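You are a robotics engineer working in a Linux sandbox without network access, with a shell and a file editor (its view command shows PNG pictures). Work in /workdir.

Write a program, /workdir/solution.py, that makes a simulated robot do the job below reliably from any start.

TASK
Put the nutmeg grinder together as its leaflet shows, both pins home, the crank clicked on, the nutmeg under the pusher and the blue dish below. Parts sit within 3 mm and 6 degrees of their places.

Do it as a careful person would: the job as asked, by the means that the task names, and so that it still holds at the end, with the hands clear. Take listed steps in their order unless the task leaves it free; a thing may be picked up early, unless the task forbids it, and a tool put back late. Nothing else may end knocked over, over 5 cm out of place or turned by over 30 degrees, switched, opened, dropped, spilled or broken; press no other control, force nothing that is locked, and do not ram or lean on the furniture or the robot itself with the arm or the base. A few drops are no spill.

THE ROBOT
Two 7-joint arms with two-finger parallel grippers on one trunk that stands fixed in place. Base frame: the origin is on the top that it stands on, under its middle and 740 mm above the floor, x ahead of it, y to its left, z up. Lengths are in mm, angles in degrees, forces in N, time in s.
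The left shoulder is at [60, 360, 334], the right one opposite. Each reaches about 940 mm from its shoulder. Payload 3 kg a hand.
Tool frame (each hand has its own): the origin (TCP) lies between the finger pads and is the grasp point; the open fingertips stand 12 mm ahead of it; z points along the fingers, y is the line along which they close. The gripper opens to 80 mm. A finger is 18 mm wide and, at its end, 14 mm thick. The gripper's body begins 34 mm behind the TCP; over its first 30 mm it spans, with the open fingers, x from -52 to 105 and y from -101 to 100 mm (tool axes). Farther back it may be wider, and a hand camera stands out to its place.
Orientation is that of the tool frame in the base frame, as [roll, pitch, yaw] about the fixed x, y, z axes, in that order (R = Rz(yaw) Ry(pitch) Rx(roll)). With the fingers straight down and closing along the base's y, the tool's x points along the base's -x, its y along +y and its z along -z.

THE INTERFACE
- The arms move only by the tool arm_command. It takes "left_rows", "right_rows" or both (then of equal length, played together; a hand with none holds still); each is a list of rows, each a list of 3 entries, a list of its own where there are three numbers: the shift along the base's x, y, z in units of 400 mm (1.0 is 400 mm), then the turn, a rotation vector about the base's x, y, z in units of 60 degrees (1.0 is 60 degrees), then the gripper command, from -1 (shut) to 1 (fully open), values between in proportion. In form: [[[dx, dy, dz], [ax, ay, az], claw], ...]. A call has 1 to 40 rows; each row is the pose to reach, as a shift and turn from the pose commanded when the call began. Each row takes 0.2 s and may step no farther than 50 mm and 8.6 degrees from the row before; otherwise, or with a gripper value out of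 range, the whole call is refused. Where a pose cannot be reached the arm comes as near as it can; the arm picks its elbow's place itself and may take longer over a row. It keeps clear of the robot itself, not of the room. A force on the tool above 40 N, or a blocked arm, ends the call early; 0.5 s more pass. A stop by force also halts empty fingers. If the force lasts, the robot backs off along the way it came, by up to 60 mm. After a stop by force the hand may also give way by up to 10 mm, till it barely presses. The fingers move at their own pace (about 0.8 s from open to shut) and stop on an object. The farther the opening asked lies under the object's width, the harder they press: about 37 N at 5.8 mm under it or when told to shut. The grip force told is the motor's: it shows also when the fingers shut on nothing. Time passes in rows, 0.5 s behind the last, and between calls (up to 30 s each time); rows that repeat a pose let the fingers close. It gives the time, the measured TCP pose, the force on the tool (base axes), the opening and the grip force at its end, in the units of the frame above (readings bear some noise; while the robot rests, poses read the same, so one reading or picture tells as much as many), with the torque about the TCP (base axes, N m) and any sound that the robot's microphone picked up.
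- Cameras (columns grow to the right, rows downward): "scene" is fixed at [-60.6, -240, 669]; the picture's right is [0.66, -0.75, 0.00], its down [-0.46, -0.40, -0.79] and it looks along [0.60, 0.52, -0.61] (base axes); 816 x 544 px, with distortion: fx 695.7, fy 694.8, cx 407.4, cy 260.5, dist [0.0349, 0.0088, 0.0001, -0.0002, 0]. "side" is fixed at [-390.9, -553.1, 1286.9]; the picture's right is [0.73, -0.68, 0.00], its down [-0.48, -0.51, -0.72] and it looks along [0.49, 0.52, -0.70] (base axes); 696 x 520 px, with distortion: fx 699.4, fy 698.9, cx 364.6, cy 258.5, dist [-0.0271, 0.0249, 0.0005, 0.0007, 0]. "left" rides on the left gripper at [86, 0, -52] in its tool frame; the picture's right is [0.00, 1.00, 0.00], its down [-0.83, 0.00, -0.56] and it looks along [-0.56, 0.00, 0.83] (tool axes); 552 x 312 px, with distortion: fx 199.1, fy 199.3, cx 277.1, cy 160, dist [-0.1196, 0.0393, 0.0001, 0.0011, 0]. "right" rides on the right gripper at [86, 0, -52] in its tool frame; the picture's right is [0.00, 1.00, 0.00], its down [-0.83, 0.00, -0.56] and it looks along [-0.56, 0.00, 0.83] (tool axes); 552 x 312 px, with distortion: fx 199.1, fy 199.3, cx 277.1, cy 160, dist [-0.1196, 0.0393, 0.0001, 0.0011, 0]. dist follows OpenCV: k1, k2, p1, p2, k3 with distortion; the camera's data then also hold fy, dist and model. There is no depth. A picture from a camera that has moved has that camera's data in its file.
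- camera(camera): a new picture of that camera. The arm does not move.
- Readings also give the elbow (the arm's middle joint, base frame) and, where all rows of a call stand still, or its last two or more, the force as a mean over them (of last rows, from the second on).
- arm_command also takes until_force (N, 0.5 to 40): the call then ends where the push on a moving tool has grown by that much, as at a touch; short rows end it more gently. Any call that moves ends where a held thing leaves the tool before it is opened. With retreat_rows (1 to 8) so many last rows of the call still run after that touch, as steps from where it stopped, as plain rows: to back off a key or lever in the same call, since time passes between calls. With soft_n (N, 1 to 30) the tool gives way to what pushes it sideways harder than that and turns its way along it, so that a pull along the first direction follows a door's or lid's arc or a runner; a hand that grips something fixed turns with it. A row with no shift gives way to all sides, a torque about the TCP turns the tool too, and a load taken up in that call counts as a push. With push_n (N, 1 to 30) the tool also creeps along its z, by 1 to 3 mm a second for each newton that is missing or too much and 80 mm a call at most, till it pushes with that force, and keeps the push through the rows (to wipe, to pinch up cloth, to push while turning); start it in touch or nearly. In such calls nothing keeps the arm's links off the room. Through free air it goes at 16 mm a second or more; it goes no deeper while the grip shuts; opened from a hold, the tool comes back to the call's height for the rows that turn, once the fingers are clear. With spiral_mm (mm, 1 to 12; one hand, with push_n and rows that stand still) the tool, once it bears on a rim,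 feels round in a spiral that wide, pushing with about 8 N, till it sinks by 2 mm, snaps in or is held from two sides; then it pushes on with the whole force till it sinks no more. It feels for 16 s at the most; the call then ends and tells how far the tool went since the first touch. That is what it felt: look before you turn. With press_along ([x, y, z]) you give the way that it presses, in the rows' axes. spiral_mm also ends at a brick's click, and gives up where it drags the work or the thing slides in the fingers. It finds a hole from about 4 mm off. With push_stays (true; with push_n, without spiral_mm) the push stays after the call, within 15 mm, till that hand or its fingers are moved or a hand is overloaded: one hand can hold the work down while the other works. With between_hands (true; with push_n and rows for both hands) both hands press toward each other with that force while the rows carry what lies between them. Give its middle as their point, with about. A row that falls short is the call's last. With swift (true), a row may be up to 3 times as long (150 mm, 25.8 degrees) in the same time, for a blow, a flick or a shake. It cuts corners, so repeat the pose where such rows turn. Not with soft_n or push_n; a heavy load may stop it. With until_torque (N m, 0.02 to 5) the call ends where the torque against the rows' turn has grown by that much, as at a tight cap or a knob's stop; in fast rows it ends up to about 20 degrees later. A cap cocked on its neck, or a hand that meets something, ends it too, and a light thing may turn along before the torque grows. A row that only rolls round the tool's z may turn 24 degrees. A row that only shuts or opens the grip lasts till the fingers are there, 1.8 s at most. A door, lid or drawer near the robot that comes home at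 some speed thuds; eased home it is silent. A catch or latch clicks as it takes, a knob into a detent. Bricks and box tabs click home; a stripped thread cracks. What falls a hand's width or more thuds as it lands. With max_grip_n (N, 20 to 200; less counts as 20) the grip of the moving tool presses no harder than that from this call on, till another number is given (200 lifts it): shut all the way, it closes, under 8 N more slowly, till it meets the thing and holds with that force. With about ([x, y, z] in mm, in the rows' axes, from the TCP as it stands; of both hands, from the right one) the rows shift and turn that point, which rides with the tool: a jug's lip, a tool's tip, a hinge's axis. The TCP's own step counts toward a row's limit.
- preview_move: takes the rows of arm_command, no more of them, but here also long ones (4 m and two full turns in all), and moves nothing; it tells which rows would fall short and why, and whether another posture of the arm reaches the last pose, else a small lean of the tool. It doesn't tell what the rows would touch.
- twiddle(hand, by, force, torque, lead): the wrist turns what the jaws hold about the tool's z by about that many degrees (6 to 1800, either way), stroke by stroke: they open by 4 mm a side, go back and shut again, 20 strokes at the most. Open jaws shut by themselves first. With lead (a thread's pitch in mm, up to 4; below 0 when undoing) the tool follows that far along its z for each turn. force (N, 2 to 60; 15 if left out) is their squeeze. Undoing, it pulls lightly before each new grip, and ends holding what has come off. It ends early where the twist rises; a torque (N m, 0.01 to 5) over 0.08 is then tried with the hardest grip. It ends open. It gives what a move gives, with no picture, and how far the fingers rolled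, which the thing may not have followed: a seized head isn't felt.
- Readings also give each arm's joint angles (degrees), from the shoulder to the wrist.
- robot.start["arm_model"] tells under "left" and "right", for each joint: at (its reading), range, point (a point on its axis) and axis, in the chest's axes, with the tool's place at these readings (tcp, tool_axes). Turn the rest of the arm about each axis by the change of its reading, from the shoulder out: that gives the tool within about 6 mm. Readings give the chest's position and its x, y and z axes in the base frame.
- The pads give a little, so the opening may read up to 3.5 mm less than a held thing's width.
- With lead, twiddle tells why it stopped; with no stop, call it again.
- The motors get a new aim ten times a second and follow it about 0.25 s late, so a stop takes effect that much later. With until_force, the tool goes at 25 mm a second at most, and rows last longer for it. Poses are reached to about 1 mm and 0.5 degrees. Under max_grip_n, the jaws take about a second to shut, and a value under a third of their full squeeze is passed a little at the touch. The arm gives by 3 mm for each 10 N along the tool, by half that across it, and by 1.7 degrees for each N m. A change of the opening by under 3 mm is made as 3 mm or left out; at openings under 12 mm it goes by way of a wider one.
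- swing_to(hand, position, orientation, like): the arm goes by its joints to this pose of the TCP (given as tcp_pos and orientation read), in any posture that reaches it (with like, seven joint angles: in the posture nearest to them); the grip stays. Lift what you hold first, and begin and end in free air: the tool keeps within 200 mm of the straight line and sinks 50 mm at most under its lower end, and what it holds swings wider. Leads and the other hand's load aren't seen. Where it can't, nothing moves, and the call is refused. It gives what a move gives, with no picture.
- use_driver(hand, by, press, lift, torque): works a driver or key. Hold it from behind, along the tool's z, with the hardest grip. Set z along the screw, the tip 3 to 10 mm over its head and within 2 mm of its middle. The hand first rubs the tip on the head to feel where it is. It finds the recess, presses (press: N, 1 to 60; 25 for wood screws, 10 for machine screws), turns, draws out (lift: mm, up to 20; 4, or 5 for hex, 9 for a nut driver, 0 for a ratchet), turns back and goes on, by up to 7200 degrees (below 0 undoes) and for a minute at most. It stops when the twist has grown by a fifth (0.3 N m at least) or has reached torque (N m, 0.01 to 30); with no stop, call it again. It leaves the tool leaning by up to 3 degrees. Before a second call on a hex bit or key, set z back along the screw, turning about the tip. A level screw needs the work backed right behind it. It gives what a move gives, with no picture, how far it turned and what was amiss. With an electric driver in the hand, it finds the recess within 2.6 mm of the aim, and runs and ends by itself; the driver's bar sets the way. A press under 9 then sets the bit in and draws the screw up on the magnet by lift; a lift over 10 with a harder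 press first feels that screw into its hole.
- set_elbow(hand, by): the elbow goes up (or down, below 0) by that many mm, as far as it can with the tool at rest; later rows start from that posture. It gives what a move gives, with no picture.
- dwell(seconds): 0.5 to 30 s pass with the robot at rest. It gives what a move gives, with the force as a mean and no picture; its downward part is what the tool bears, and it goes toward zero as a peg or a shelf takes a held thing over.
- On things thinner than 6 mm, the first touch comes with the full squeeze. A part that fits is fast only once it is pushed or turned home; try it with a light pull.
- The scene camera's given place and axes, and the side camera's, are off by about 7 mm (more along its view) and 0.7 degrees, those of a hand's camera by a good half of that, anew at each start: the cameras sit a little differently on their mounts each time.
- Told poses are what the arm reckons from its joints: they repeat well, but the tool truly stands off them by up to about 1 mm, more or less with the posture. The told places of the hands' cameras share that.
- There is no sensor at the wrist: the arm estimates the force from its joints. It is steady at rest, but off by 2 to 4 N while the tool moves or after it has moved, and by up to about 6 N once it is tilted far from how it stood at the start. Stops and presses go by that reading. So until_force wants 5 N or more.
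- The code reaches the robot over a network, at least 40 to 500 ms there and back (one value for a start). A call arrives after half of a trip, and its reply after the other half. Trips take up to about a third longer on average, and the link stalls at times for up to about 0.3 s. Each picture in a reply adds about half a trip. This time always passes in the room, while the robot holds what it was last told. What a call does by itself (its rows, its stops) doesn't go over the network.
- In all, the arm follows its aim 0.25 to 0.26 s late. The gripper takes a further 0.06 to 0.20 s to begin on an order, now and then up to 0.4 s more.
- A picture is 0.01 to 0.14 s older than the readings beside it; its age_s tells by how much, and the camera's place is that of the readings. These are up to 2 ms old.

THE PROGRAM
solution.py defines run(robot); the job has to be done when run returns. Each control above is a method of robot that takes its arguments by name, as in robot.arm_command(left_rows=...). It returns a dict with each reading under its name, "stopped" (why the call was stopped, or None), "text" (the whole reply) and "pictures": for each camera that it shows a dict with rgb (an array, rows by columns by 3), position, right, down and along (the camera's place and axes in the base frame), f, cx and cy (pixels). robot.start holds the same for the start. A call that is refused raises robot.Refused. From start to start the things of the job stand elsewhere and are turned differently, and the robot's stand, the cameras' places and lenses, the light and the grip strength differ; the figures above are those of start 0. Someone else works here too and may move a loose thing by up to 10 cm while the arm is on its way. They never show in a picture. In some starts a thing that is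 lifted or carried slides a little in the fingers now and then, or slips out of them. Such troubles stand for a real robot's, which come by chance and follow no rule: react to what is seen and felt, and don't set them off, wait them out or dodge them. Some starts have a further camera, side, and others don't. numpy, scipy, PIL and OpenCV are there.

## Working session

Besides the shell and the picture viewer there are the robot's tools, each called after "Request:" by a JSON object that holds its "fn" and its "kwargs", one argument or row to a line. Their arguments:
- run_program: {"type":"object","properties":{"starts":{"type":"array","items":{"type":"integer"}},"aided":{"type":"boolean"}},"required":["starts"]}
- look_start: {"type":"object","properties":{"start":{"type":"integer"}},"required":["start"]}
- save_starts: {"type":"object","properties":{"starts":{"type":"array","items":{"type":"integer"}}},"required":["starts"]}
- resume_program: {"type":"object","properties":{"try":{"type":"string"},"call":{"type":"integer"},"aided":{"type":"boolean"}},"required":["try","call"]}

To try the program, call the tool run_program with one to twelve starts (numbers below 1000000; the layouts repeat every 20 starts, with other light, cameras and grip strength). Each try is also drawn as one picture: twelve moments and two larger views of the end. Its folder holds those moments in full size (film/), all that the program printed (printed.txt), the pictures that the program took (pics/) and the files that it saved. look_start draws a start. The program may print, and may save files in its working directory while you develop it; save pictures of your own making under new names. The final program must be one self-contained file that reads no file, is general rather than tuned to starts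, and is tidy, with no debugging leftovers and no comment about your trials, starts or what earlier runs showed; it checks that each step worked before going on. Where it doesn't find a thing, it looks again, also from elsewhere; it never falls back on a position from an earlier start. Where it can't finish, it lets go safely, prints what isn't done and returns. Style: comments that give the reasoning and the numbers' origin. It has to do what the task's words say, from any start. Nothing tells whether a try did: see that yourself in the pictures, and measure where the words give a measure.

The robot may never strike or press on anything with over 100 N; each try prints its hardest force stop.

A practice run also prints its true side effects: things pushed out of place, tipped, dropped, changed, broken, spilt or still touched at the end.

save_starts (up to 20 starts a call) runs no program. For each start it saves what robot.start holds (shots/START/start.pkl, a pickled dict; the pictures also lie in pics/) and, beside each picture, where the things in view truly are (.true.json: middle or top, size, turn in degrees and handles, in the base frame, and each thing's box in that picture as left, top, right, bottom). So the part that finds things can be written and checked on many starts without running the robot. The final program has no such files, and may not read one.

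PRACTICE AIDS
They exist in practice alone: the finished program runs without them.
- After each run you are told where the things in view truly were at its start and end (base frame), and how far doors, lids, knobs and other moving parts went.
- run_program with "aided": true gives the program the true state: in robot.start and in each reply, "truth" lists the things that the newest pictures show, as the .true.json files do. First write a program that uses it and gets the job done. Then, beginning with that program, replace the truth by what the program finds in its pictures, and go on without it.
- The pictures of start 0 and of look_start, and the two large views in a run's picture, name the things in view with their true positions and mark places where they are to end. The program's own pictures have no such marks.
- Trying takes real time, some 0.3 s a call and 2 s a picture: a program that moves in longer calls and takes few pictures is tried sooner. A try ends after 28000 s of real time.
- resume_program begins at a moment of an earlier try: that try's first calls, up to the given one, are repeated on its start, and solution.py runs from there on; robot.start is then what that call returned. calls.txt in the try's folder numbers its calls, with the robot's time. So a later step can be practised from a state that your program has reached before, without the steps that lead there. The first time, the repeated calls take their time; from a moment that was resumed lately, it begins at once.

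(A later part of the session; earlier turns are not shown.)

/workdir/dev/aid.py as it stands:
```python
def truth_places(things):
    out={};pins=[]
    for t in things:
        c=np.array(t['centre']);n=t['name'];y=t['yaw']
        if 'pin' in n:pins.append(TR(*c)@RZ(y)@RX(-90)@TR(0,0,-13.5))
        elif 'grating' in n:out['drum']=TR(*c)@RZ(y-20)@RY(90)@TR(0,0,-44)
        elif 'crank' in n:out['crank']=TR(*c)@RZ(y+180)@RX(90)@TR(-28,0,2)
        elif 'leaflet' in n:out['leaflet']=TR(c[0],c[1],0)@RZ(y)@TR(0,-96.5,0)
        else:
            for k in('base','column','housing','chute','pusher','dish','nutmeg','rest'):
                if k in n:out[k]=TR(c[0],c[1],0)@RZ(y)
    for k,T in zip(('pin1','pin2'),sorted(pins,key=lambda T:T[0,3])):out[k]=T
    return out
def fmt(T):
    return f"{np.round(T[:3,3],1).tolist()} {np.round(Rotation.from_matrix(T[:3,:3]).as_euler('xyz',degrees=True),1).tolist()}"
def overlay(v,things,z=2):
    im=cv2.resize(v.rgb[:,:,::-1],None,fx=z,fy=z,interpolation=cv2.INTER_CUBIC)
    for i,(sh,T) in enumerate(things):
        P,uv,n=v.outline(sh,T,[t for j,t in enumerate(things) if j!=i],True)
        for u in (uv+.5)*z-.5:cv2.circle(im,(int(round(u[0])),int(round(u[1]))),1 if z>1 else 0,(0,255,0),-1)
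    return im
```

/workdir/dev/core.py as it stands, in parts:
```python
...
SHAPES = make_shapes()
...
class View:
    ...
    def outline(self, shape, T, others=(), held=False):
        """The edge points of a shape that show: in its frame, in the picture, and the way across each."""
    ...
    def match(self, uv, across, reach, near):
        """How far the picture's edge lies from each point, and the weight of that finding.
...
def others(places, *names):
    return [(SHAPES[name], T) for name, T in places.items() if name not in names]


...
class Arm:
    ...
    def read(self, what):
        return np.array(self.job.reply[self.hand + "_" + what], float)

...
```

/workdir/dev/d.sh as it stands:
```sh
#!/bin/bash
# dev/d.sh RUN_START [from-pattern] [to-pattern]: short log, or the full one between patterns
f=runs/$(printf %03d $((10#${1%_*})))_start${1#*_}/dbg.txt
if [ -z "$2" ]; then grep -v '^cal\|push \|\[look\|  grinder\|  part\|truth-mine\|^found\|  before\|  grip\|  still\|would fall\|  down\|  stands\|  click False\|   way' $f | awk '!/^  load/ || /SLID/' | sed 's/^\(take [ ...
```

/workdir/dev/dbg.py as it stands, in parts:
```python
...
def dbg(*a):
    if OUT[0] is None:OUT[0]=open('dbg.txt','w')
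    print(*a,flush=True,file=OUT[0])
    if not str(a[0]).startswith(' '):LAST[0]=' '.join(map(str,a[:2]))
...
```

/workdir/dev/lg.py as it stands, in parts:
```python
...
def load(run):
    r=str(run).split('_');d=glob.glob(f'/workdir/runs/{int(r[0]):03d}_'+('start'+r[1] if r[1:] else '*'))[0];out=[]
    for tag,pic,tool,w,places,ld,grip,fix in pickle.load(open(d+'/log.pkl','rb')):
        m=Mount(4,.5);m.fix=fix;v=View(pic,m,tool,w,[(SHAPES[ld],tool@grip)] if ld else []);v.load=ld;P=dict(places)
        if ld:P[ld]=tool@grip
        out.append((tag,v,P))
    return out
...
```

Request:
{"fn": "run_program", "kwargs": {
  "starts": [5,0,2,7],
  "aided": true
}}

```text
start 5: the program ran to its end; ended at 1019 s after 701 calls; force stops 0; side effects: grater nutmeg is still touched; picture: runs/041_start5/film.png
truly, at the start (base frame, mm): iron grinder base middle [465.0, 355.0, 20.0], turned 2.0 degrees; square column middle [209.0, 343.0, 40.0], turned 177.0 degrees; lock pin middle [382.0, 156.0, 19.0], turned -2.0 degrees; grinder housing middle [313.0, 404.0, 47.0], turned -64.0 degrees; lock pin middle [432.0, 155.0, 19.0], turned -2.0 degrees; grating drum middle [507.0, 167.0, 39.0], turned -161.0 degrees; feed chute middle [325.0, 322.0, 21.0], turned 75.0 degrees; round nutmeg middle [532.0, 270.0, 11.0], turned 108.0 degrees; wooden pusher middle [588.0, 416.0, 30.0], turned -3.0 degrees; blue catch dish middle [625.0, 311.0, 12.0], turned -129.0 degrees; red grinder crank middle [246.0, 227.0, 14.0], turned -91.0 degrees; grinder leaflet middle [398.0, 576.0, 133.0], turned 2.0 degrees; drum rest middle [447.0, 169.0, 11.0], turned -2.0 degrees
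truly, at the end (base frame, mm): iron grinder base middle [465.0, 355.0, 20.0], turned 2.0 degrees; square column middle [431.0, 353.0, 56.0], turned -178.0 degrees; lock pin middle [431.0, 344.0, 29.0], turned 2.0 degrees; grinder housing middle [429.0, 352.0, 119.0], turned 2.0 degrees; lock pin middle [432.0, 344.0, 83.0], turned 4.0 degrees; grating drum middle [429.0, 352.0, 124.0], turned 92.0 degrees; feed chute middle [431.0, 352.0, 175.0], turned -88.0 degrees; round nutmeg middle [301.0, 360.0, 255.0], turned -52.0 degrees; wooden pusher middle [588.0, 416.0, 30.0], turned -3.0 degrees; blue catch dish middle [625.0, 311.0, 12.0], turned -129.0 degrees; red grinder crank middle [378.0, 351.0, 96.0], turned -95.0 degrees; grinder leaflet middle [398.0, 576.0, 133.0], turned 2.0 degrees; drum rest middle [447.0, 169.0, 11.0], turned -2.0 degrees
column: not where it was: housing
column: the column met no seat
nutmeg: the nutmeg has slid in the fingers
nutmeg: there is no place to set the nutmeg down
nutmeg: there is no place to set the nutmeg down
nutmeg: there is no place to set the nutmeg down
nutmeg: there is no place to set the nutmeg down
nutmeg: there is no place to set the nutmeg down
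Not finished: nutmeg failed 6 times

start 0: the program ran to its end; ended at 1074 s after 714 calls; force stops 0; side effects: none; picture: runs/041_start0/film.png
truly, at the start (base frame, mm): iron grinder base middle [438.0, 352.0, 20.0], turned 0.0 degrees; square column middle [305.0, 348.0, 40.0], turned 3.0 degrees; lock pin middle [385.0, 148.0, 19.0], turned 11.0 degrees; grinder housing middle [184.0, 179.0, 47.0], turned -108.0 degrees; lock pin middle [434.0, 157.0, 19.0], turned 11.0 degrees; grating drum middle [505.0, 185.0, 39.0], turned -149.0 degrees; feed chute middle [656.0, 302.0, 21.0], turned 90.0 degrees; round nutmeg middle [228.0, 291.0, 11.0], turned 177.0 degrees; wooden pusher middle [355.0, 443.0, 30.0], turned 177.0 degrees; blue catch dish middle [568.0, 309.0, 12.0], turned -136.0 degrees; red grinder crank middle [265.0, 178.0, 14.0], turned -90.0 degrees; grinder leaflet middle [452.0, 581.0, 133.0], turned 0.0 degrees; drum rest middle [446.0, 174.0, 11.0], turned 11.0 degrees
truly, at the end (base frame, mm): iron grinder base middle [438.0, 352.0, 20.0], turned 0.0 degrees; square column middle [404.0, 352.0, 56.0], turned -1.0 degrees; lock pin middle [404.0, 343.0, 29.0], turned 0.0 degrees; grinder housing middle [403.0, 352.0, 119.0], turned -1.0 degrees; lock pin middle [404.0, 343.0, 83.0], turned -1.0 degrees; grating drum middle [402.0, 352.0, 124.0], turned 89.0 degrees; feed chute middle [404.0, 352.0, 175.0], turned -1.0 degrees; round nutmeg middle [405.0, 356.0, 157.0], turned 117.0 degrees; wooden pusher middle [354.0, 443.0, 30.0], turned 177.0 degrees; blue catch dish middle [568.0, 309.0, 12.0], turned -136.0 degrees; red grinder crank middle [351.0, 352.0, 97.0], turned 9.0 degrees; grinder leaflet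 middle [452.0, 581.0, 133.0], turned 0.0 degrees; drum rest middle [446.0, 174.0, 11.0], turned 11.0 degrees
nutmeg: the nutmeg has slid in the fingers
nutmeg: the right arm did not get where it was sent (out of reach)
nutmeg: the right arm did not get where it was sent (out of reach)
pusher: the hands have no room for it
pusher: the hands have no room for it
pusher: the hands have no room for it
pusher: the hands have no room for it
pusher: the pusher met no seat
pusher: the hands have no room for it
Not finished: pusher failed 6 times

start 2: the program ran to its end; ended at 1233 s after 782 calls; force stops 3, the hardest at 46 N; side effects: none; picture: runs/041_start2/film.png
truly, at the start (base frame, mm): iron grinder base middle [365.0, 346.0, 20.0], turned 139.0 degrees; square column middle [198.0, 375.0, 40.0], turned -179.0 degrees; lock pin middle [412.0, 158.0, 19.0], turned 2.0 degrees; grinder housing middle [173.0, 231.0, 47.0], turned -96.0 degrees; lock pin middle [462.0, 159.0, 19.0], turned 2.0 degrees; grating drum middle [537.0, 176.0, 39.0], turned -158.0 degrees; feed chute middle [638.0, 117.0, 21.0], turned -89.0 degrees; round nutmeg middle [170.0, 134.0, 11.0], turned 114.0 degrees; wooden pusher middle [689.0, 405.0, 30.0], turned -67.0 degrees; blue catch dish middle [618.0, 364.0, 12.0], turned -168.0 degrees; red grinder crank middle [263.0, 152.0, 14.0], turned -89.0 degrees; grinder leaflet middle [452.0, 560.0, 133.0], turned 0.0 degrees; drum rest middle [477.0, 174.0, 11.0], turned 2.0 degrees
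truly, at the end (base frame, mm): iron grinder base middle [386.0, 327.0, 20.0], turned 0.0 degrees; square column middle [352.0, 327.0, 56.0], turned -180.0 degrees; lock pin middle [352.0, 318.0, 83.0], turned -1.0 degrees; grinder housing middle [350.0, 327.0, 119.0], turned -1.0 degrees; lock pin middle [352.0, 318.0, 29.0], turned 2.0 degrees; grating drum middle [349.0, 328.0, 124.0], turned -90.0 degrees; feed chute middle [638.0, 117.0, 21.0], turned -89.0 degrees; round nutmeg middle [170.0, 134.0, 11.0], turned 114.0 degrees; wooden pusher middle [689.0, 405.0, 30.0], turned -67.0 degrees; blue catch dish middle [618.0, 364.0, 12.0], turned -168.0 degrees; red grinder crank middle [298.0, 331.0, 97.0], turned -87.0 degrees; drum rest middle [477.0, 174.0, 11.0], turned 2.0 degrees; grinder leaflet middle [452.0, 560.0, 133.0], turned 0.0 degrees
making room: the left arm did not get where it was sent (stopped in row 2 (left hand): the force on the tool passed its limit at 40 N (the readings are from after the stop); the commanded pose is now the measured one)
column: the column has slid in the fingers
column: the column has slid in the fingers
column: the column is not where it was set down
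crank: the crank slipped out of the fingers
crank: the crank has slid in the fingers
crank: the crank is not where it was set down
crank: no hand has room to push the crank home
crank: no hand has room to push the crank home
crank: no hand has room to push the crank home
Not finished: crank failed 6 times

start 7: the program ran to its end; ended at 916 s after 564 calls; force stops 0; side effects: none; picture: runs/041_start7/film.png
truly, at the start (base frame, mm): iron grinder base middle [425.0, 376.0, 20.0], turned -10.0 degrees; square column middle [271.0, 382.0, 40.0], turned 24.0 degrees; lock pin middle [385.0, 147.0, 19.0], turned -1.0 degrees; grinder housing middle [219.0, 306.0, 47.0], turned -47.0 degrees; lock pin middle [435.0, 146.0, 19.0], turned -1.0 degrees; grating drum middle [510.0, 159.0, 39.0], turned -161.0 degrees; feed chute middle [405.0, 264.0, 21.0], turned 175.0 degrees; round nutmeg middle [330.0, 278.0, 11.0], turned -146.0 degrees; wooden pusher middle [545.0, 280.0, 30.0], turned -38.0 degrees; blue catch dish middle [656.0, 344.0, 12.0], turned 180.0 degrees; red grinder crank middle [243.0, 161.0, 14.0], turned -86.0 degrees; grinder leaflet middle [433.0, 570.0, 133.0], turned 0.0 degrees; drum rest middle [450.0, 160.0, 11.0], turned -1.0 degrees
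truly, at the end (base frame, mm): iron grinder base middle [425.0, 376.0, 20.0], turned -10.0 degrees; square column middle [391.0, 382.0, 56.0], turned -10.0 degrees; lock pin middle [389.0, 372.0, 83.0], turned -9.0 degrees; grinder housing middle [388.0, 381.0, 119.0], turned -10.0 degrees; lock pin middle [390.0, 373.0, 29.0], turned -9.0 degrees; grating drum middle [388.0, 382.0, 124.0], turned 80.0 degrees; feed chute middle [391.0, 382.0, 175.0], turned 170.0 degrees; round nutmeg middle [147.0, 341.0, 11.0], turned -95.0 degrees; wooden pusher middle [545.0, 280.0, 30.0], turned -38.0 degrees; blue catch dish middle [656.0, 344.0, 12.0], turned 180.0 degrees; red grinder crank middle [337.0, 389.0, 97.0], turned 69.0 degrees; grinder leaflet middle [433.0, 570.0, 133.0], turned 0.0 degrees; drum rest middle [450.0, 160.0, 11.0], turned -1.0 degrees
housing: the housing slipped out of the fingers
nutmeg: the hands have no room for it
nutmeg: the hands have no room for it
nutmeg: the hands have no room for it
nutmeg: the hands have no room for it
nutmeg: the hands have no room for it
nutmeg: the hands have no room for it
Not finished: nutmeg failed 6 times
```

```bash
cd /workdir; for s in 5 0 2 7; do echo "=== $s"; dev/d.sh 041_$s; done
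```

```text
=== 5

take column right 2.0 0
MISSED housing 94 0.3
TROUBLE column not where it was: housing 55
take column right 2.0 0 | peck 0 False -0.1
TROUBLE column the column met no seat 117
take column left 8.0 0 | peck 0 True 0.2 | seen column 0.61 [0.7 0.6] 313.2
done column [0.7 0.6] 313.2
take pin1 left 3.4 0 | peck 0 True 0.2 | seen pin1 0.59 [0.4 0.2] 356.9 | pushed left 0.7 6.1 from 2 | seen pin1 0.55 [0.4 1.4] 377.8
done pin1 [0.4 1.4] 377.8
take housing left 8.0 0 | peck 0 True -0.4 | seen housing 0.6 [0.9 1. ] 418.1
done housing [0.9 1. ] 418.1
take pin2 left 5.6 8 | peck 0 False -0.2 | seen pin2 0.6 [9.4 0.9] 463.9 | pushed left 3.6 7.1 from 11.4 | seen pin2 0.28 [0. 0.] 501.8 | seen pin2 0.35 [0.8 1. ] 508.6 | seen pin2 0.41 [0.6 1.2] 519.0
done pin2 [0.6 1.2] 519.0
take drum left 8.0 19 | peck 0 False -0.1 | seen drum 0.68 [18.7  1. ] 563.5 | pushed left 7.5 2.0 from 20.7 | seen drum 0.54 [1.2 1.3] 624.4
done drum [1.2 1.3] 624.4
take crank right 8.0 0 | peck 0 False 1.3 |  # 489 heard: snap | click 9.1 | seen crank 0.0 [0. 0.] 729.8 | seen crank 0.52 [0.5 5.5] 748.5 | seen crank 0.34 [0.7 0.9] 759.6 | seen crank 0.48 [1.2 0.8] 762.3
done crank [1.2 0.8] 762.3
take chute left 7.9 0 | peck 0 True 12.6 | peck 1 True 12.4 | peck 2 True 12.9 | peck 3 True 12.4 | peck 4 True 12.7 | peck 5 True 2.1 | seen chute 0.59 [2.7 0.7] 833.1 | seen chute 0.61 [1.1 0.4] 842.8
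done chute [1.1 0.4] 842.8
take nutmeg left 1.3 48 | load nutmeg [ 0.1  0.1 -0.1 -0.   0.   0. ] 0.52 25 loose [-0.6  0.1 -0.4 -0.1 20.1  0. ] 0.64 20.2 SLID | load nutmeg [ 0.   0.1 -0.1 -0.   0.   0. ] 0.6 25 loose [-0.8  0.1 -0.4 -0.1 19.8  0. ] 0.69 20.2 SLID
TROUBLE nutmeg the nutmeg has slid in the fingers 611
TROUBLE nutmeg there is no place to set the nutmeg down 631
TROUBLE nutmeg there is no place to set the nutmeg down 646
TROUBLE nutmeg there is no place to set the nutmeg down 665
TROUBLE nutmeg there is no place to set the nutmeg down 684
TROUBLE nutmeg there is no place to set the nutmeg down 701
cpu 52
=== 0

take column left 8.0 0 | peck 0 True 0.7 | seen column 0.61 [1.4 0.5] 145.2
done column [1.4 0.5] 145.2
take pin1 left 0.1 0 | peck 0 True 0.2 | seen pin1 0.6 [0.2 0.3] 188.7 | pushed left 0.2 7.5 from 2.1 | seen pin1 0.61 [0.1 1.1] 209.6
done pin1 [0.1 1.1] 209.6
take housing left 7.8 0 | peck 0 True -0.9 | seen housing 0.57 [0.8 0.6] 251.1
done housing [0.8 0.6] 251.1
take pin2 left 5.6 8 | peck 0 False 0.1 | seen pin2 0.63 [8.7 0.9] 296.3 | pushed left 3.8 7.5 from 10.7 | seen pin2 0.24 [0. 0.] 332.8 | seen pin2 0.35 [0.2 2. ] 340.4 | seen pin2 0.36 [0.2 2.2] 350.7 | seen pin2 0.39 [0.2 2.4] 359.5
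done pin2 [0.2 2.4] 359.5
take drum left 8.0 19 | peck 0 False 0.6 | seen drum 0.68 [19.3  0.3] 401.3 | pushed left 6.4 3.3 from 21.3 | seen drum 0.5 [0.6 1.6] 461.2
done drum [0.6 1.6] 461.2
take crank right 8.0 0 | peck 0 False -0.6 |  # 380 heard: snap | click 11.6 | seen crank 0.0 [0. 0.] 565.0 | seen crank 0.5 [1.  4.9] 583.6 | seen crank 0.46 [0.6 0.9] 595.0
done crank [0.6 0.9] 595.0
take chute left 8.0 0 | peck 0 True 1.5 | seen chute 0.71 [1.8 0.5] 640.0
done chute [1.8 0.5] 640.0
take nutmeg right 3.2 48 | load nutmeg [ 0.   0.1  0.1 -0.   0.  -0. ] 0.37 24 loose [ -0.4   0.2   1.6  -0.2 -19.9  -0. ] 0.46 20.0 SLID
TROUBLE nutmeg the nutmeg has slid in the fingers 474 |  # 503 right hand out of reach, approached as far as the arm can: row 2 (row 2: the arm would meet the other arm; short by 4.0 mm and 5.0 degrees)
TROUBLE nutmeg the right arm did not get where it was sent (out of reach) 503 |  # 504 right hand out of reach, approached as far as the arm can: row 10 (row 10: the arm would meet the other arm; short by 8.0 mm and 1.0 degrees)
TROUBLE nutmeg the right arm did not get where it was sent (out of reach) 504
take nutmeg left 1.6 48 | load nutmeg [ 0.   0.1 -0.  -0.  -0.   0. ] 0.42 27 loose [-0.8  0.   0.1 -0.   9.7  0. ] 0.53 20.0 SLID | peck 0 False 0.2 | seen nutmeg 0.0 [0. 0.] 874.0 | seen nutmeg 0.42 [1.  0.3] 881.3
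done nutmeg [1.  0.3] 881.3
TROUBLE pusher the hands have no room for it 588
TROUBLE pusher the hands have no room for it 604
TROUBLE pusher the hands have no room for it 621
TROUBLE pusher the hands have no room for it 637
take pusher left 0.6 0 | peck 0 False -1.5
TROUBLE pusher the pusher met no seat 686
TROUBLE pusher the hands have no room for it 714
cpu 68
=== 2

take base left 4.9 0 |  stop: arm_command stopped in row 2 (left hand): the force on the tool passed its limit at 40 N (the readings are from after the stop); the commande
TROUBLE making room the left arm did not get where it was sent (stopped in row 2 (left hand): the force on the tool passed its limit at 40 N (the read
refound chute False was [638.5, 117.3, 0.0] [0.0, -0.0, 0.8]
refound chute [639.0, 115.9, 0.3] [0.0, -0.0, -0.2] was [638.5, 117.3, 0.0] [0.0, -0.0, 0.8] |  stop: arm_command stopped in row 1 (left hand): the force on the tool passed its limit at 40 N (the readings are from after the stop); the commande
take base left 4.4 0
take column left 8.0 0 |  stop: arm_command stopped in row 3 (left hand): the force on the tool passed its limit at 46 N (the readings are from after the stop); the commande | load column [-0.2  0.1 -0.4 -0.1  0.   0.1] 0.34 78 loose [-0.8  0.1 -1.   0.1  8.2 -0. ] 0.47 29.7 SLID
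TROUBLE column the column has slid in the fingers 152 | load column [-0.3  0.  -0.4 -0.1  0.1  0.1] 0.26 78 loose [ -2.1  -0.1  -2.   -0.1 -23.   -0.1] 0.4 29.7 SLID
take column left 8.0 0 | load column [ 0.1  0.6 -0.3  0.1  0.   0.2] 0.53 79 loose [ 2.2  0.5 -0.4  0.4  8.7  0.6] 0.67 29.9 SLID
TROUBLE column the column has slid in the fingers 195 | load column [ 0.3  0.6  0.4  0.1 -0.   0.2] 0.5 80 loose [2.7 0.4 0.2 0.1 8.7 0.6] 0.59 29.9 SLID
MISSED column 170 0.26
TROUBLE column the column is not where it was set down 220
refound column [204.2, 376.6, 0.1] [0.2, -0.1, 0.6] was [190.6, 376.5, 0.0] [-0.0, -0.0, 1.2]
take column left 7.8 0 | peck 0 True -0.1 | seen column 0.61 [0.2 0.3] 450.6
done column [0.2 0.3] 450.6
take pin1 left 5.5 0 | peck 0 True 0.4 | seen pin1 0.67 [0.4 1.3] 497.6 | pushed left 0.5 6.6 from 2.1 | seen pin1 0.64 [0.3 1. ] 519.7
done pin1 [0.3 1. ] 519.7
take housing left 7.2 0 | peck 0 True -0.6 | seen housing 0.63 [0.8 0.3] 565.0
done housing [0.8 0.3] 565.0
take pin2 left 5.6 8 | peck 0 False 0.3 | seen pin2 0.68 [9.9 1. ] 611.2 | pushed left 3.0 8.5 from 11.9 | seen pin2 0.0 [0. 0.] 658.5 | seen pin2 0.44 [1. 1.] 674.5
done pin2 [1. 1.] 674.5
take drum left 8.0 19 | peck 0 False 0.2 | seen drum 0.7 [19.3  0.2] 716.3 | pushed left 8.5 1.5 from 21.3 | seen drum 0.59 [0.6 0.6] 771.2
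done drum [0.6 0.6] 771.2
take crank right 2.3 0 |  stop: arm_command stopped in row 4 (right hand): the held thing left the tool; the commanded pose is now the measured one
TROUBLE crank the crank slipped out of the fingers 536
refound crank False was [271.9, 130.5, 115.8] [90.2, -0.5, 90.6]
refound crank [294.3, 144.7, 16.7] [-88.0, -4.9, 113.3] was [271.9, 130.5, 115.8] [90.2, -0.5, 90.6]
take crank right 8.0 0 | load crank [ 0.3  0.2  0.3  0.1  0.  -0.2] 0.24 101 loose [ 3.7  0.2 -0.8 -0.1 -0.4 -0. ] 0.34 27.5 SLID
TROUBLE crank the crank has slid in the fingers 607
MISSED crank 123 0.23
TROUBLE crank the crank is not where it was set down 642
refound crank [283.9, 141.0, 14.0] [-90.5, 0.0, 86.2] was [286.6, 138.4, 16.7] [-88.0, -4.9, 116.2]
take crank right 2.5 0 | peck 0 False 0.3 |  # 719 heard: snap | click 14.0 | seen crank 0.0 [0. 0.] 1137.0 | seen crank 0.46 [1.1 7.2] 1154.6 | seen crank 0.61 [0.6 7. ] 1185.1 | seen crank 0.54 [1.  7.5] 1195.2 | seen crank 0.54 [0.5 5.9] 1223.1 | seen crank 0.51 [0.9 6.8] 1232.4
cpu 73
=== 7

take chute left 8.0 0
take column left 8.0 0 | peck 0 True 21.7 | peck 1 True 21.7 | peck 2 True 0.1 | seen column 0.48 [1.4 0.4] 224.6
done column [1.4 0.4] 224.6
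take pin1 left 5.5 0 | peck 0 True 0.1 | seen pin1 0.57 [0.3 1.1] 275.8 | pushed left 1.0 7.8 from 2 | seen pin1 0.5 [0.2 1.1] 300.3
done pin1 [0.2 1.1] 300.3
take housing left 8.0 0 |  stop: arm_command stopped in row 15 (left hand): the held thing left the tool; the commanded pose is now the measured one
TROUBLE housing the housing slipped out of the fingers 188
refound housing [318.9, 349.1, 28.9] [123.2, -89.7, -32.1] was [390.7, 379.4, 113.7] [0.9, 0.3, -9.9]
refound nutmeg [147.3, 341.1, -1.2] [0.1, 0.1, 0.0] was [330.5, 277.4, -0.0] [-0.0, -0.0, -0.0]
take housing left 8.0 0 | peck 0 True -0.2 | seen housing 0.47 [2.  1.3] 405.6
done housing [2.  1.3] 405.6
take pin2 left 5.6 8 | peck 0 False 1.0 | seen pin2 0.59 [9.2 0.5] 453.7 | pushed left 4.8 6.9 from 11.2 | seen pin2 0.34 [1.1 0.8] 496.6 | seen pin2 0.35 [1.1 0.8] 499.9 | seen pin2 0.38 [0.5 2.1] 506.2
done pin2 [0.5 2.1] 506.2
take drum left 8.0 19 | peck 0 False 0.5 | seen drum 0.6 [19.6  0.6] 557.6 | pushed left 6.0 6.1 from 21.6 | seen drum 0.48 [1.  1.6] 624.8
done drum [1.  1.6] 624.8
take crank right 8.0 0 | peck 0 False 0.0 |  # 437 heard: snap | click 10.9 | seen crank 0.45 [1.2 1.6] 715.1
done crank [1.2 1.6] 715.1
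take chute left 8.0 0 | peck 0 True 1.7 | seen chute 0.65 [1.4 0.4] 772.4
done chute [1.4 0.4] 772.4
TROUBLE nutmeg the hands have no room for it 481
TROUBLE nutmeg the hands have no room for it 497
TROUBLE nutmeg the hands have no room for it 512
TROUBLE nutmeg the hands have no room for it 532
TROUBLE nutmeg the hands have no room for it 548
TROUBLE nutmeg the hands have no room for it 564
cpu 60
```

```bash
cd /workdir; dev/d.sh 041_2 '^take base' '^done column' | grep -v 'still\|truth-mine [a-z]\|grinder' | head -70; grep -n '' runs/041_start2/calls.txt | sed -n '50,62p' | cut -c1-200
```

```text
take base left 4.9 0 [391.0, 324.1, 32.0] [180.0, -20.0, -131.4] -> [351.0, 347.0, 32.0] [180.0, -20.0, 90.1]
  [look 11 call 44 t 101]
  before [-0.7 -0.2  0.  -0.  -0.   0.1] 0.7 384
  grip 44.0 [-1.6  0.4  0.2]
   stop: arm_command stopped in row 2 (left hand): the force on the tool passed its limit at 40 N (the readings are from after the stop); the commanded pose is now the me
TROUBLE making room the left arm did not get where it was sent (stopped in row 2 (left hand): the force on the tool passed its limit at 40 N (the readings are from after 
  [look 12 call 55 t 118]
  [look 13 call 58 t 124]
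  [look 14 call 61 t 128]
  [look 15 call 63 t 132]
  [look 16 call 68 t 140]
  [look 17 call 73 t 149]
refound chute False was [638.5, 117.3, 0.0] [0.0, -0.0, 0.8]
  [look 18 call 75 t 154]
  [look 19 call 80 t 161]
  [look 20 call 83 t 166]
  [look 21 call 85 t 169]
  [look 22 call 87 t 173]
  [look 23 call 92 t 181]
refound chute [639.0, 115.9, 0.3] [0.0, -0.0, -0.2] was [638.5, 117.3, 0.0] [0.0, -0.0, 0.8]
  [look 24 call 94 t 186]
  load base [-0.5  0.2 -0.3  0.4 -0.9  0.1] 0.36 397 loose [ 1.2  0.2  0.2  0.3 -8.4  0.1] 0.4 44.0 
     truth-mine [ 0.6  0.  -2.1] truth in tool [-5.8 33.2 12.8]
  down [365.1, 345.6, 1.9] [0.6, 0.0, 138.5] [ -1.5   1.2 -16.8]
   stop: arm_command stopped in row 1 (left hand): the force on the tool passed its limit at 40 N (the readings are from after the stop); the commanded pose is now the me
  [look 25 call 103 t 197]
  stands [ 0.6 -0.5  0.  -0.  -0.  -0.3] 0.66
take base left 4.4 0 [390.8, 323.3, 32.0] [-180.0, -20.0, 48.3] -> [351.0, 326.0, 32.0] [180.0, -20.0, -89.9]
  [look 26 call 109 t 215]
  before [ 1.2 -0.   0.  -0.  -0.  -0.2] 0.7 374
  grip 44.0 [-3.9  4.  -0. ]
  [look 27 call 118 t 227]
  load base [-0.3  0.1  0.1 -0.1 -0.1  0.2] 0.67 380 loose [-0.5  0.1  0.1 -0.1 -0.1  0.2] 0.67 44.0 
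     truth-mine [-1.2 -0.5 -1. ] truth in tool [ -6.2 -33.4  12.1]
  [look 28 call 125 t 245]
  load base [-0.2 -0.3 -0.4 -0.1 -0.2  0.1] 0.6 379 loose [-0.3 -0.3 -0.6 -0.1 -0.2  0. ] 0.6 44.0 
     truth-mine [ 0.4  0.8 -0.7] truth in tool [ -5.7 -33.7  11.5]
  down [384.9, 327.0, 0.4] [0.1, 0.1, 0.4] [ -2.    1.  -16.7]
  [look 29 call 133 t 255]
  stands [ 0.9  0.8  0.  -0.   0.   0.3] 0.73
take column left 8.0 0 [198.9, 375.0, 70.0] [180.0, -60.0, -179.4] -> [351.9, 326.7, 86.0] [-180.0, -60.0, -179.7]
  [look 30 call 138 t 262]
  before [-0.   0.4  0.  -0.  -0.   0.2] 0.57 170
  grip 29.9 [ 0.8 -0.2  0. ]
  [look 31 call 147 t 273]
  load column [-0.3 -0.2 -0.2 -0.   0.  -0. ] 0.31 77 loose [-0.8 -0.1  0.6 -0.1  9.4 -0. ] 0.34 29.7 
     truth-mine [ -3.4  -0.4 -19.1] truth in tool [-40.8  -0.5  27.7]
  [look 32 call 149 t 277]
  load column [-0.1 -0.   0.  -0.   0.   0. ] 0.39 79 loose [ 0.4 -0.1  0.1 -0.   9.4 -0.1] 0.41 29.7 
     truth-mine [ -3.8  -0.6 -18.8] truth in tool [-40.3  -0.7  28. ]
   stop: arm_command stopped in row 3 (left hand): the force on the tool passed its limit at 46 N (the readings are from after the stop); the commanded pose is now the me
  [look 33 call 152 t 280]
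  load column [-0.2  0.1 -0.4 -0.1  0.   0.1] 0.34 78 loose [-0.8  0.1 -1.   0.1  8.2 -0. ] 0.47 29.7 SLID
     truth-mine [ -2.4   0.3 -14.2] truth in tool [-35.1   0.4  27. ]
TROUBLE column the column has slid in the fingers 152
  [look 34 call 155 t 285]
  [look 35 call 158 t 290]
  [look 36 call 161 t 295]
  [look 37 call 163 t 297]
  [look 38 call 166 t 302]
  [look 39 call 170 t 310]
  [look 40 call 172 t 314]
  load column [-0.3  0.  -0.4 -0.1  0.1  0.1] 0.26 78 loose [ -2.1  -0.1  -2.   -0.1 -23.   -0.1] 0.4 29.7 SLID
     truth-mine [-18.5  -0.3 -19.5] truth in tool [-35.4  -0.1  28.7]
  down [198.8, 375.8, 2.6] [0.1, 0.2, 0.9] [2.2 0.3 1.7]
  [look 41 call 180 t 324]
  stands [-7.3  0.2  0.  -0.   0.  -0. ] 0.69
take column left 8.0 0 [191.5, 375.5, 70.0] [180.0, -60.0, -179.3] -> [352.8, 327.6, 86.0] [180.0, -60.0, -179.5]
  [look 42 call 184 t 326]
  before [-0.4 -0.2  0.  -0.  -0.   0.2] 0.57 170
50:50 110.4 s arm_command
51:51 111.3 s arm_command
52:52 112.2 s arm_command
53:53 117.6 s arm_command
54:54 118.5 s set_elbow
55:55 118.7 s camera
56:56 123.0 s arm_command
57:57 123.9 s arm_command
58:58 124.0 s camera
59:59 127.1 s arm_command
60:60 128.4 s arm_command
61:61 128.5 s camera
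62:62 131.8 s arm_command
```

```bash
cd /workdir; grep -A1 '^  load\|^take\|  down\|  stands' runs/041_start2/dbg.txt | grep -v '^--\|look \|grinder' | sed -n '/take column left 8.0 0 .191/,/take pin1/p' | cut -c1-150 | head -24;  grep -A1 '^  load\|^take\|  down\|  stands' runs/041_start2/dbg.txt | grep -v '^--\|look \|grinder' | sed -n '/take crank/,$p' | cut -c1-150 | head -30; dev/d.sh 041_2 'snap' | grep -v 'still\|grinder\|column\|housing\|base' | head -40
```

```text
take column left 8.0 0 [191.5, 375.5, 70.0] [180.0, -60.0, -179.3] -> [352.8, 327.6, 86.0] [180.0, -60.0, -179.5]
  load column [ 0.2  0.5 -0.1  0.   0.   0.2] 0.55 80 loose [ 0.7  0.5 -0.3  0.2 -0.1  0.6] 0.57 29.9 
     truth-mine [-0.6 -0.4  0.3] truth in tool [-25.3  -0.7  15.6]
  load column [ 0.1  0.6 -0.3  0.1  0.   0.2] 0.53 79 loose [ 2.2  0.5 -0.4  0.4  8.7  0.6] 0.67 29.9 SLID
     truth-mine [ 4.9  0.1 -2. ] truth in tool [-25.4  -0.6  15.5]
  load column [ 0.3  0.6  0.4  0.1 -0.   0.2] 0.5 80 loose [2.7 0.4 0.2 0.1 8.7 0.6] 0.59 29.9 SLID
     truth-mine [ 4.9  0.8 -1.9] truth in tool [-25.3  -0.   16.7]
  down [191.7, 375.0, 3.4] [-0.1, 0.3, 1.0] [-1.1  0.3  0.3]
  stands [-0.5  1.2  0.  -0.  -0.   0.3] 0.22
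MISSED column 170 0.26
take column left 7.8 0 [204.1, 376.3, 70.1] [179.6, -54.9, -179.0] -> [352.7, 327.3, 86.0] [180.0, -55.0, -179.4]
  load column [ 0.2  0.2  0.   0.1 -0.   0. ] 0.59 73 loose [ 0.5  0.2 -0.1  0.3 -0.6  0.2] 0.61 29.9 
     truth-mine [-1.  -0.3  0.1] truth in tool [-24.2   0.1  17.9]
  load column [ 0.4  0.2 -0.2  0.1 -0.   0. ] 0.57 74 loose [ 1.1  0.2 -0.6  0.1 -0.6  0.2] 0.65 29.9 
     truth-mine [-0.6 -0.4  0.3] truth in tool [-24.2  -0.1  17.2]
  load column [ 0.4  0.2 -0.1  0.1 -0.   0.1] 0.57 74 loose [ 1.1  0.2 -0.4  0.2 -0.6  0.3] 0.66 29.9 
     truth-mine [-1.1 -1.   0.4] truth in tool [-23.7  -0.6  17.7]
  load column [ 0.3  0.1  0.   0.1 -0.   0. ] 0.62 73 loose [ 0.8  0.1 -0.2  0.2 -0.6  0.1] 0.67 29.9 
     truth-mine [-0.8 -0.5  0.4] truth in tool [-24.1  -0.3  17.6]
  load column [ 0.4  0.2  0.1  0.1 -0.   0. ] 0.61 74 loose [ 0.9  0.2 -0.1  0.2 -0.5  0.2] 0.67 29.9 
     truth-mine [-0.5 -0.9 -0.2] truth in tool [-24.6  -0.6  17.7]
take pin1 left 5.5 0 [464.4, 128.9, 27.0] [180.0, -50.0, 93.2] -> [353.4, 288.0, 37.0] [-180.0, -50.0, 90.7]
take crank right 2.3 0 [255.3, 180.2, 17.4] [-180.0, 12.0, 0.8] -> [289.9, 383.1, 127.5] [179.9, 11.7, 0.0]
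  load crank [-0.3 -0.3 -0.2  0.2  0.1 -0.1] 0.39 178 loose [-0.8 -0.3 -0.1  0.6  0.9 -0.3] 0.38 26.6 
     truth-mine [ 0.6  0.6 -0. ] truth in tool [ 9.5 27.5  1.2]
take crank right 8.0 0 [283.5, 199.9, 24.4] [-175.0, 14.0, 24.5] -> [289.4, 271.4, 127.6] [-179.9, 12.3, -179.5]
  load crank [ 0.2  0.1  0.4  0.2  0.  -0. ] 0.25 99 loose [  1.3   0.1  -0.6  -0.1 -19.8   0.2] 0.3 27.5 
     truth-mine [-12.3   5.2   0.3] truth in tool [-16.3  17.6   7.5]
  load crank [ 0.1  0.2 -0.1 -0.1 -0.  -0. ] 0.32 98 loose [ 1.5  0.2 -0.6 -0.1  0.3  0.3] 0.31 27.5 
     truth-mine [ 10.3 -10.2  -1.5] truth in tool [-17.3  17.2   7.8]
  load crank [ 0.1  0.2  0.2 -0.   0.  -0. ] 0.31 99 loose [ 1.8  0.1 -0.5 -0.3 -8.5  0.5] 0.3 27.5 
     truth-mine [  9.4 -10.2  -1. ] truth in tool [-16.5  17.2   7.6]
  load crank [ 0.3  0.2  0.3  0.1  0.  -0.2] 0.24 101 loose [ 3.7  0.2 -0.8 -0.1 -0.4 -0. ] 0.34 27.5 SLID
     truth-mine [13.  -9.9 -1.7] truth in tool [-16.4  17.6   7.9]
  load crank [ 0.2  0.2  0.4  0.2  0.1 -0.1] 0.22 98 loose [ 2.6  0.2 -0.6  0.  -8.3  0.1] 0.29 27.1 
     truth-mine [-11.5   3.8  -1.5] truth in tool [-15.6  19.4   9.1]
  down [293.8, 144.7, 17.8] [-88.0, -5.1, 114.4] [1.1 1.6 1.3]
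  stands [-8.2 -6.2  0.   0.   0.   2. ] 0.17
MISSED crank 123 0.23
take crank right 2.5 0 [297.3, 195.8, 17.5] [-180.0, 6.5, 176.2] -> [292.2, 270.5, 127.7] [179.9, 5.7, 1.1]
  load crank [-0.1 -0.1 -0.2  0.1 -0.  -0.1] 0.33 173 loose [-0.  -0.1 -0.5  0.2 -1.1 -0.8] 0.36 26.6 
     truth-mine [-1.2 -0.5 -0.7] truth in tool [  9.3 -28.3   3.1]
  load crank [ 0.1 -0.1 -0.1  0.  -0.  -0. ] 0.37 171 loose [ 0.4 -0.  -0.6 -0.1 -1.1 -1. ] 0.4 26.6 
     truth-mine [ 0.8 -0.3  0.2] truth in tool [  9.1 -27.4   2.4]
  load crank [ 0.2 -0.1 -0.1 -0.  -0.  -0. ] 0.39 156 loose [ 0.7 -0.1 -0.5 -0.1 -0.4 -0.3] 0.42 26.6 
     truth-mine [0.6 0.5 0.1] truth in tool [  9.1 -28.2   2.5]
  load crank [ 0.2 -0.1 -0.2  0.1 -0.1  0.1] 0.42 159 loose [ 0.6  0.  -0.7  0.2 -0.8 -0.1] 0.45 26.6 
     truth-mine [ 0.9 -0.3 -0.2] truth in tool [  9.5 -27.4   2.7]
  load crank [ 0.3 -0.1 -0.1  0.1 -0.1  0.1] 0.43 138 loose [ 0.4  0.  -0.2 -0.3 -0.8 -0.5] 0.38 26.6 
     truth-mine [ 0.9 -0.1 -0.5] truth in tool [  9.6 -27.5   3.1]
   # 719 heard: snap
  click True 14.0 15.3 [-51.5, 0.2, 52.3] [-90.0, -0.0, -89.0]
  [look 137 call 732 t 1137]
  part crank [ 0.1  0.1  0.5 -0.   0.   0.1] 0.78 8
  seen crank 0.0 [0. 0.] 1137.0
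  [look 138 call 740 t 1155]
  part crank [-0.3  1.9  0.3 -0.3  0.9  0.4] 0.46 182
     truth-mine crank [-0.   0.7  0.1]
  seen crank 0.46 [1.1 7.2] 1154.6
TROUBLE crank no hand has room to push the crank home 740
  [look 139 call 743 t 1163]
  [look 140 call 746 t 1168]
  [look 141 call 749 t 1172]
  [look 142 call 751 t 1175]
  [look 143 call 753 t 1178]
  [look 144 call 756 t 1185]
  [look 145 call 757 t 1185]
  part crank [-0.1  0.3 -1.   0.4 -1.1 -0.1] 0.61 142
     truth-mine crank [ 0.2 -0.3 -0.2]
  seen crank 0.61 [0.6 7. ] 1185.1
  [look 146 call 761 t 1195]
  part crank [-0.   0.6 -1.   1.  -1.   0.2] 0.54 322
     truth-mine crank [-0.  -0.2 -0.3]
  seen crank 0.54 [1.  7.5] 1195.2
TROUBLE crank no hand has room to push the crank home 761
  [look 147 call 764 t 1201]
  [look 148 call 766 t 1206]
  [look 149 call 769 t 1210]
  [look 150 call 772 t 1213]
  [look 151 call 774 t 1216]
  [look 152 call 777 t 1223]
  [look 153 call 778 t 1223]
  part crank [0.1 0.7 0.5 0.7 0.3 5.5] 0.54 180
     truth-mine crank [-0.6 -0.2 -0.3]
  seen crank 0.54 [0.5 5.9] 1223.1
  [look 154 call 782 t 1232]
  part crank [ 0.4  0.7  0.4  0.9  0.5 -0.2] 0.51 357
     truth-mine crank [-0.5 -0.4 -0.1]
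  seen crank 0.51 [0.9 6.8] 1232.4
TROUBLE crank no hand has room to push the crank home 782
```

```bash
cd /workdir/dev; export OMP_NUM_THREADS=1 OPENBLAS_NUM_THREADS=1; cat > t27.py <<'EOF'
from lg import *
import re
for run in sys.argv[1:]:
    L=load(run);r,s=run.split('_');txt=open(f'/workdir/runs/{int(r):03d}_start{s}/dbg.txt').read()
    tr={int(m[0]):np.array(m[1].split(),float) for m in re.findall(r'\[look (\d+) [^\n]*\n  load[^\n]*\n[^\n]*truth in tool \[([^\]]*)\]',txt)}
    ref=None;prev=None
    for i,(tag,v,P) in enumerate(L):
        if not v.load:
            prev=None;continue
        if prev!=v.load:
            _,uv,ac=v.outline(SHAPES[v.load],P[v.load],others(P,v.load),True)
            o,w=v.match(uv,ac,3,1.5);k=w>0.3;uv0=(uv+o[:,None]*ac)[k];ac=ac[k];w0=v.match(uv0,ac,0,0.7)[1]
            prev=v.load;t0=tr.get(i);lev=np.abs(ac[:,1])>0.7
            print(f'\n{run} {i} {v.load} n={len(uv0)}/{lev.sum()}:',end='');n=0
        elif i in tr and n<6:
            o,w=v.match(uv0,ac,0,0.7);ok=(np.abs(o)<0.6)&(w>0.15);n+=1
            print(f' {ok.mean():.2f}/{ok[lev].mean():.2f}'+('*' if t0 is not None and np.linalg.norm(tr[i]-t0)>2.5 else ''),end='')
EOF
python3 t27.py 040_2 041_2 041_5 041_0 041_7
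```

```text
040_2 12 base n=382/238: 0.84/0.86
040_2 16 column n=75/44: 0.97/1.00 0.96/0.98 0.96/0.98 0.97/1.00
040_2 23 pin1 n=65/38: 0.74/0.87 0.42/0.39* 0.42/0.39* 0.43/0.39* 0.48/0.47* 0.43/0.47*
040_2 41 pin1 n=72/39: 0.64/0.87 0.67/0.87 0.67/0.87 0.64/0.85
040_2 49 housing n=162/61: 0.93/0.89 0.93/0.93 0.94/0.93 0.92/0.92 0.93/0.90 0.91/0.87
040_2 68 housing n=159/57: 0.90/0.96 0.91/0.96 0.94/0.98 0.94/0.96 0.94/0.98 0.94/0.96
040_2 86 pin2 n=66/26: 0.74/0.92 0.55/0.73
040_2 97 pin2 n=68/30: 0.90/0.93 0.87/0.97 0.85/0.97 0.94/1.00
040_2 105 drum n=78/33: 0.85/0.85 0.24/0.27*
040_2 116 drum n=78/32: 0.91/0.97 0.38/0.47
040_2 127 drum n=87/37: 0.89/0.84 0.99/0.97
040_2 138 drum n=81/34: 0.86/1.00 0.85/1.00 0.90/0.97
040_2 150 drum n=79/34: 0.78/0.79
041_2 12 base n=326/216: 0.36/0.37
041_2 27 base n=354/202: 0.76/0.71
041_2 31 column n=36/20: 0.94/1.00 0.22/0.05* 0.42/0.45*
041_2 43 column n=67/42: 0.93/0.98 0.90/0.88
041_2 60 column n=71/43: 0.93/0.98 0.94/1.00 0.93/0.98 0.93/0.95
041_2 67 pin1 n=86/46: 0.84/0.96 0.80/0.93 0.76/0.85 0.79/0.91
041_2 75 housing n=155/56: 0.95/0.95 0.96/0.98 0.96/0.96 0.97/0.98
041_2 82 pin2 n=74/33: 0.84/0.97 0.81/0.94 0.82/0.97 0.78/0.85
041_2 91 drum n=81/32: 0.90/1.00 0.89/0.91 0.91/0.97 0.90/0.97
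041_2 99 crank n=113/81:
041_2 113 crank n=43/29: 0.74/0.69 0.58/0.55 0.56/0.45
041_2 123 crank n=50/29:
041_2 132 crank n=113/79: 0.90/0.91 0.88/0.87 0.81/0.77 0.71/0.70
041_5 19 column n=123/67: 0.73/0.69 0.72/0.69 0.72/0.69 0.69/0.64
041_5 30 column n=100/43:
041_5 33 column n=79/48: 0.81/0.71 0.92/0.90 0.92/0.90 0.91/0.90
041_5 40 pin1 n=91/38: 0.70/0.89 0.69/0.84 0.71/0.87 0.70/0.82
041_5 48 housing n=195/77: 0.77/0.78 0.79/0.77 0.80/0.77 0.82/0.79
041_5 55 pin2 n=60/31: 0.90/1.00 0.88/0.84 0.87/0.84 0.90/0.94
041_5 65 drum n=103/51: 0.74/0.80 0.83/0.88 0.82/0.92 0.84/0.90
041_5 73 crank n=125/83: 0.88/0.93 0.88/0.93 0.89/0.90 0.83/0.86
041_5 83 chute n=152/97: 0.84/0.81 0.84/0.82 0.86/0.82 0.85/0.80 0.87/0.85 0.83/0.77
041_5 93 nutmeg n=24/20: 0.92/0.95 0.88/0.90 0.88/0.90
041_0 12 column n=95/46: 0.89/0.98 0.94/1.00 0.91/0.98 0.71/0.50
041_0 19 pin1 n=101/37: 0.82/0.92 0.82/0.95 0.81/0.89 0.78/0.86
041_0 27 housing n=177/79: 0.76/0.70 0.75/0.68 0.71/0.67 0.76/0.70
041_0 34 pin2 n=58/30: 0.84/1.00 0.74/0.83 0.83/1.00 0.81/0.90
041_0 45 drum n=66/30: 0.76/0.93 0.71/0.93 0.70/0.90 0.85/0.93
041_0 53 crank n=131/92: 0.95/0.93 0.96/0.96 0.96/0.97 0.89/0.86
041_0 62 chute n=124/61: 0.71/0.57 0.70/0.54 0.71/0.56 0.69/0.51
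041_0 69 nutmeg n=24/19: 1.00/1.00 0.96/0.95 1.00/1.00 0.88/0.84
041_0 80 nutmeg n=16/13:
041_0 87 nutmeg n=23/18:
041_0 90 nutmeg n=25/21: 0.88/0.86 1.00/1.00 0.88/0.86 0.96/0.95 0.88/0.86
041_0 123 pusher n=102/48: 0.85/0.92 0.84/0.88 0.86/0.92 0.87/0.92 0.90/0.85
041_7 12 chute n=148/63: 0.83/0.94
041_7 16 column n=118/70: 0.91/0.91 0.96/0.96 0.96/0.97 0.96/0.96 0.94/0.93
041_7 24 pin1 n=59/28: 0.86/1.00 0.86/1.00 0.86/1.00 0.78/0.86
041_7 32 housing n=102/67:
041_7 40 housing n=158/78: 0.85/0.85 0.80/0.77 0.79/0.79 0.79/0.79
041_7 47 pin2 n=64/30: 0.75/1.00 0.67/0.83 0.73/1.00 0.66/0.93
041_7 57 drum n=72/43: 0.76/0.72 0.85/0.88 0.89/0.93 0.85/0.84
041_7 65 crank n=64/29: 0.64/0.66 0.67/0.66 0.70/0.69 0.73/0.66
041_7 72 chute n=150/66: 0.79/0.88 0.78/0.88 0.80/0.88 0.74/0.77
```

```bash
cd /workdir/dev; export OMP_NUM_THREADS=1 OPENBLAS_NUM_THREADS=1; python3 why.py 0:nutmeg 5:nutmeg 0:pusher 0:pin1 0:dish 2>&1 | sed 's/np.float64//g'
```

```text
0:nutmeg base [438. 352.] 0 leaflet [452. 484.]
  left nutmeg [228. 291.] pick: [(133, 30, '-1 q4'), (135, 30, '-1 q4'), (137, 30, '-1 q4')]
      put: [(10, 0, '8 q4'), (2, 0, '8 q4'), (6, 0, '8 q4')]
      both: [(109, 25, '-4 q4', '-3 F-chute'), (111, 25, '-4 q4', '-3 F-chute'), (113, 25, '-4 q4', '-3 F-chute')]
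  right nutmeg [228. 291.] pick: [(60, 15, '8 F-table'), (62, 15, '8 F-table'), (64, 15, '8 F-table')]
      put: [(36, 10, '4 F-chute'), (38, 10, '4 F-chute'), (40, 10, '4 F-chute')]
      both: [(36, 10, '4 L-other', '4 F-chute'), (38, 10, '4 L-other', '4 F-chute'), (40, 10, '4 L-other', '4 F-chute')]
5:nutmeg base [465. 355.] 2 leaflet [401. 480.]
  left nutmeg [532. 270.] pick: [(61, 15, '8 F-table'), (63, 15, '8 F-table'), (65, 15, '8 F-table')]
      put: [(0, 0, '10 F-chute'), (1, 0, '10 F-chute'), (2, 0, '10 F-chute')]
      both: [(36, 10, '5 q7', '4 F-chute'), (38, 10, '5 q7', '4 F-chute'), (40, 10, '5 q7', '4 F-chute')]
  right nutmeg [532. 270.] pick: [(12, 5, '13 H-drum'), (14, 5, '13 H-drum'), (16, 5, '13 H-drum')]
      put: [(42, 10, '2 L-other'), (60, 15, '2 F-chute'), (62, 15, '2 F-chute')]
      both: [(42, 10, '10 F-table', '2 L-other'), (60, 15, '8 F-table', '2 F-chute'), (62, 15, '8 F-table', '2 F-chute')]
0:pusher base [438. 352.] 0 leaflet [452. 484.]
  left pusher [355. 443.] pick: [(41, 15, '-1 H-leaflet'), (47, 15, '-1 H-leaflet'), (53, 15, '-1 H-leaflet')]
      put: [(181, 45, '40 H-base'), (205, 50, '40 H-base'), (207, 50, '40 H-base')]
      both: [(41, 15, '-1 H-leaflet', '15 q4'), (53, 15, '-1 H-leaflet', '5 q4'), (59, 15, '-1 H-leaflet', '19 q4')]
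  right pusher [355. 443.] pick: [(207, 50, '-19 H-crank'), (213, 50, '-19 H-crank'), (219, 50, '-19 H-crank')]
      put: [(232, 45, '40 H-base'), (244, 50, '40 H-base'), (110, 20, '38 qx')]
      both: [(219, 50, '-19 H-crank', '21 qx'), (225, 50, '-19 H-crank', '36 q7'), (241, 50, '-19 H-crank', '21 q7')]
0:pin1 base [438. 352.] 0 leaflet [452. 484.]
  left pin1 [388. 135.] pick: [(15, 10, '10 F-rest'), (12, 15, '8 F-rest'), (18, 5, '8 qx')]
      put: [(0, 35, '4 H-drum'), (3, 40, '1 H-drum'), (2, 30, '-1 H-column')]
      both: [(0, 35, '4 F-rest', '4 H-drum'), (3, 40, '4 F-rest', '1 H-drum'), (2, 30, '4 F-rest', '-1 H-column')]
  right pin1 [388. 135.] pick: [(28, 10, '10 qx'), (12, 15, '8 F-rest'), (26, 15, '8 F-rest')]
      put: [(0, 35, '4 H-drum'), (24, 20, '2 H-pin2'), (3, 40, '1 H-drum')]
      both: [(0, 35, '4 F-rest', '4 H-drum'), (24, 20, '7 F-rest', '2 H-pin2'), (3, 40, '4 F-rest', '1 H-drum')]
0:dish base [438. 352.] 0 leaflet [452. 484.]
  left dish [568. 309.] pick: [(156, 25, '40 H-base'), (157, 25, '40 H-base'), (158, 25, '40 H-base')]
      put: [(72, 35, '5 H-table'), (48, 30, '1 H-drum'), (70, 35, '1 H-drum')]
      both: [(48, 30, '2 H-table', '1 H-drum'), (46, 30, '2 H-table', '-4 H-drum'), (50, 30, '2 H-table', '-4 H-drum')]
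  right dish [568. 309.] pick: [(192, 40, '14 qx'), (193, 40, '14 qx'), (194, 40, '14 qx')]
      put: [(92, 40, '-11 F-base'), (202, 40, '-11 F-base'), (68, 35, '-11 F-base')]
      both: [(202, 40, '14 qx', '-11 F-base'), (68, 35, '-7 H-table', '-11 F-base'), (44, 30, '1 H-rest', '-11 F-base')]
```

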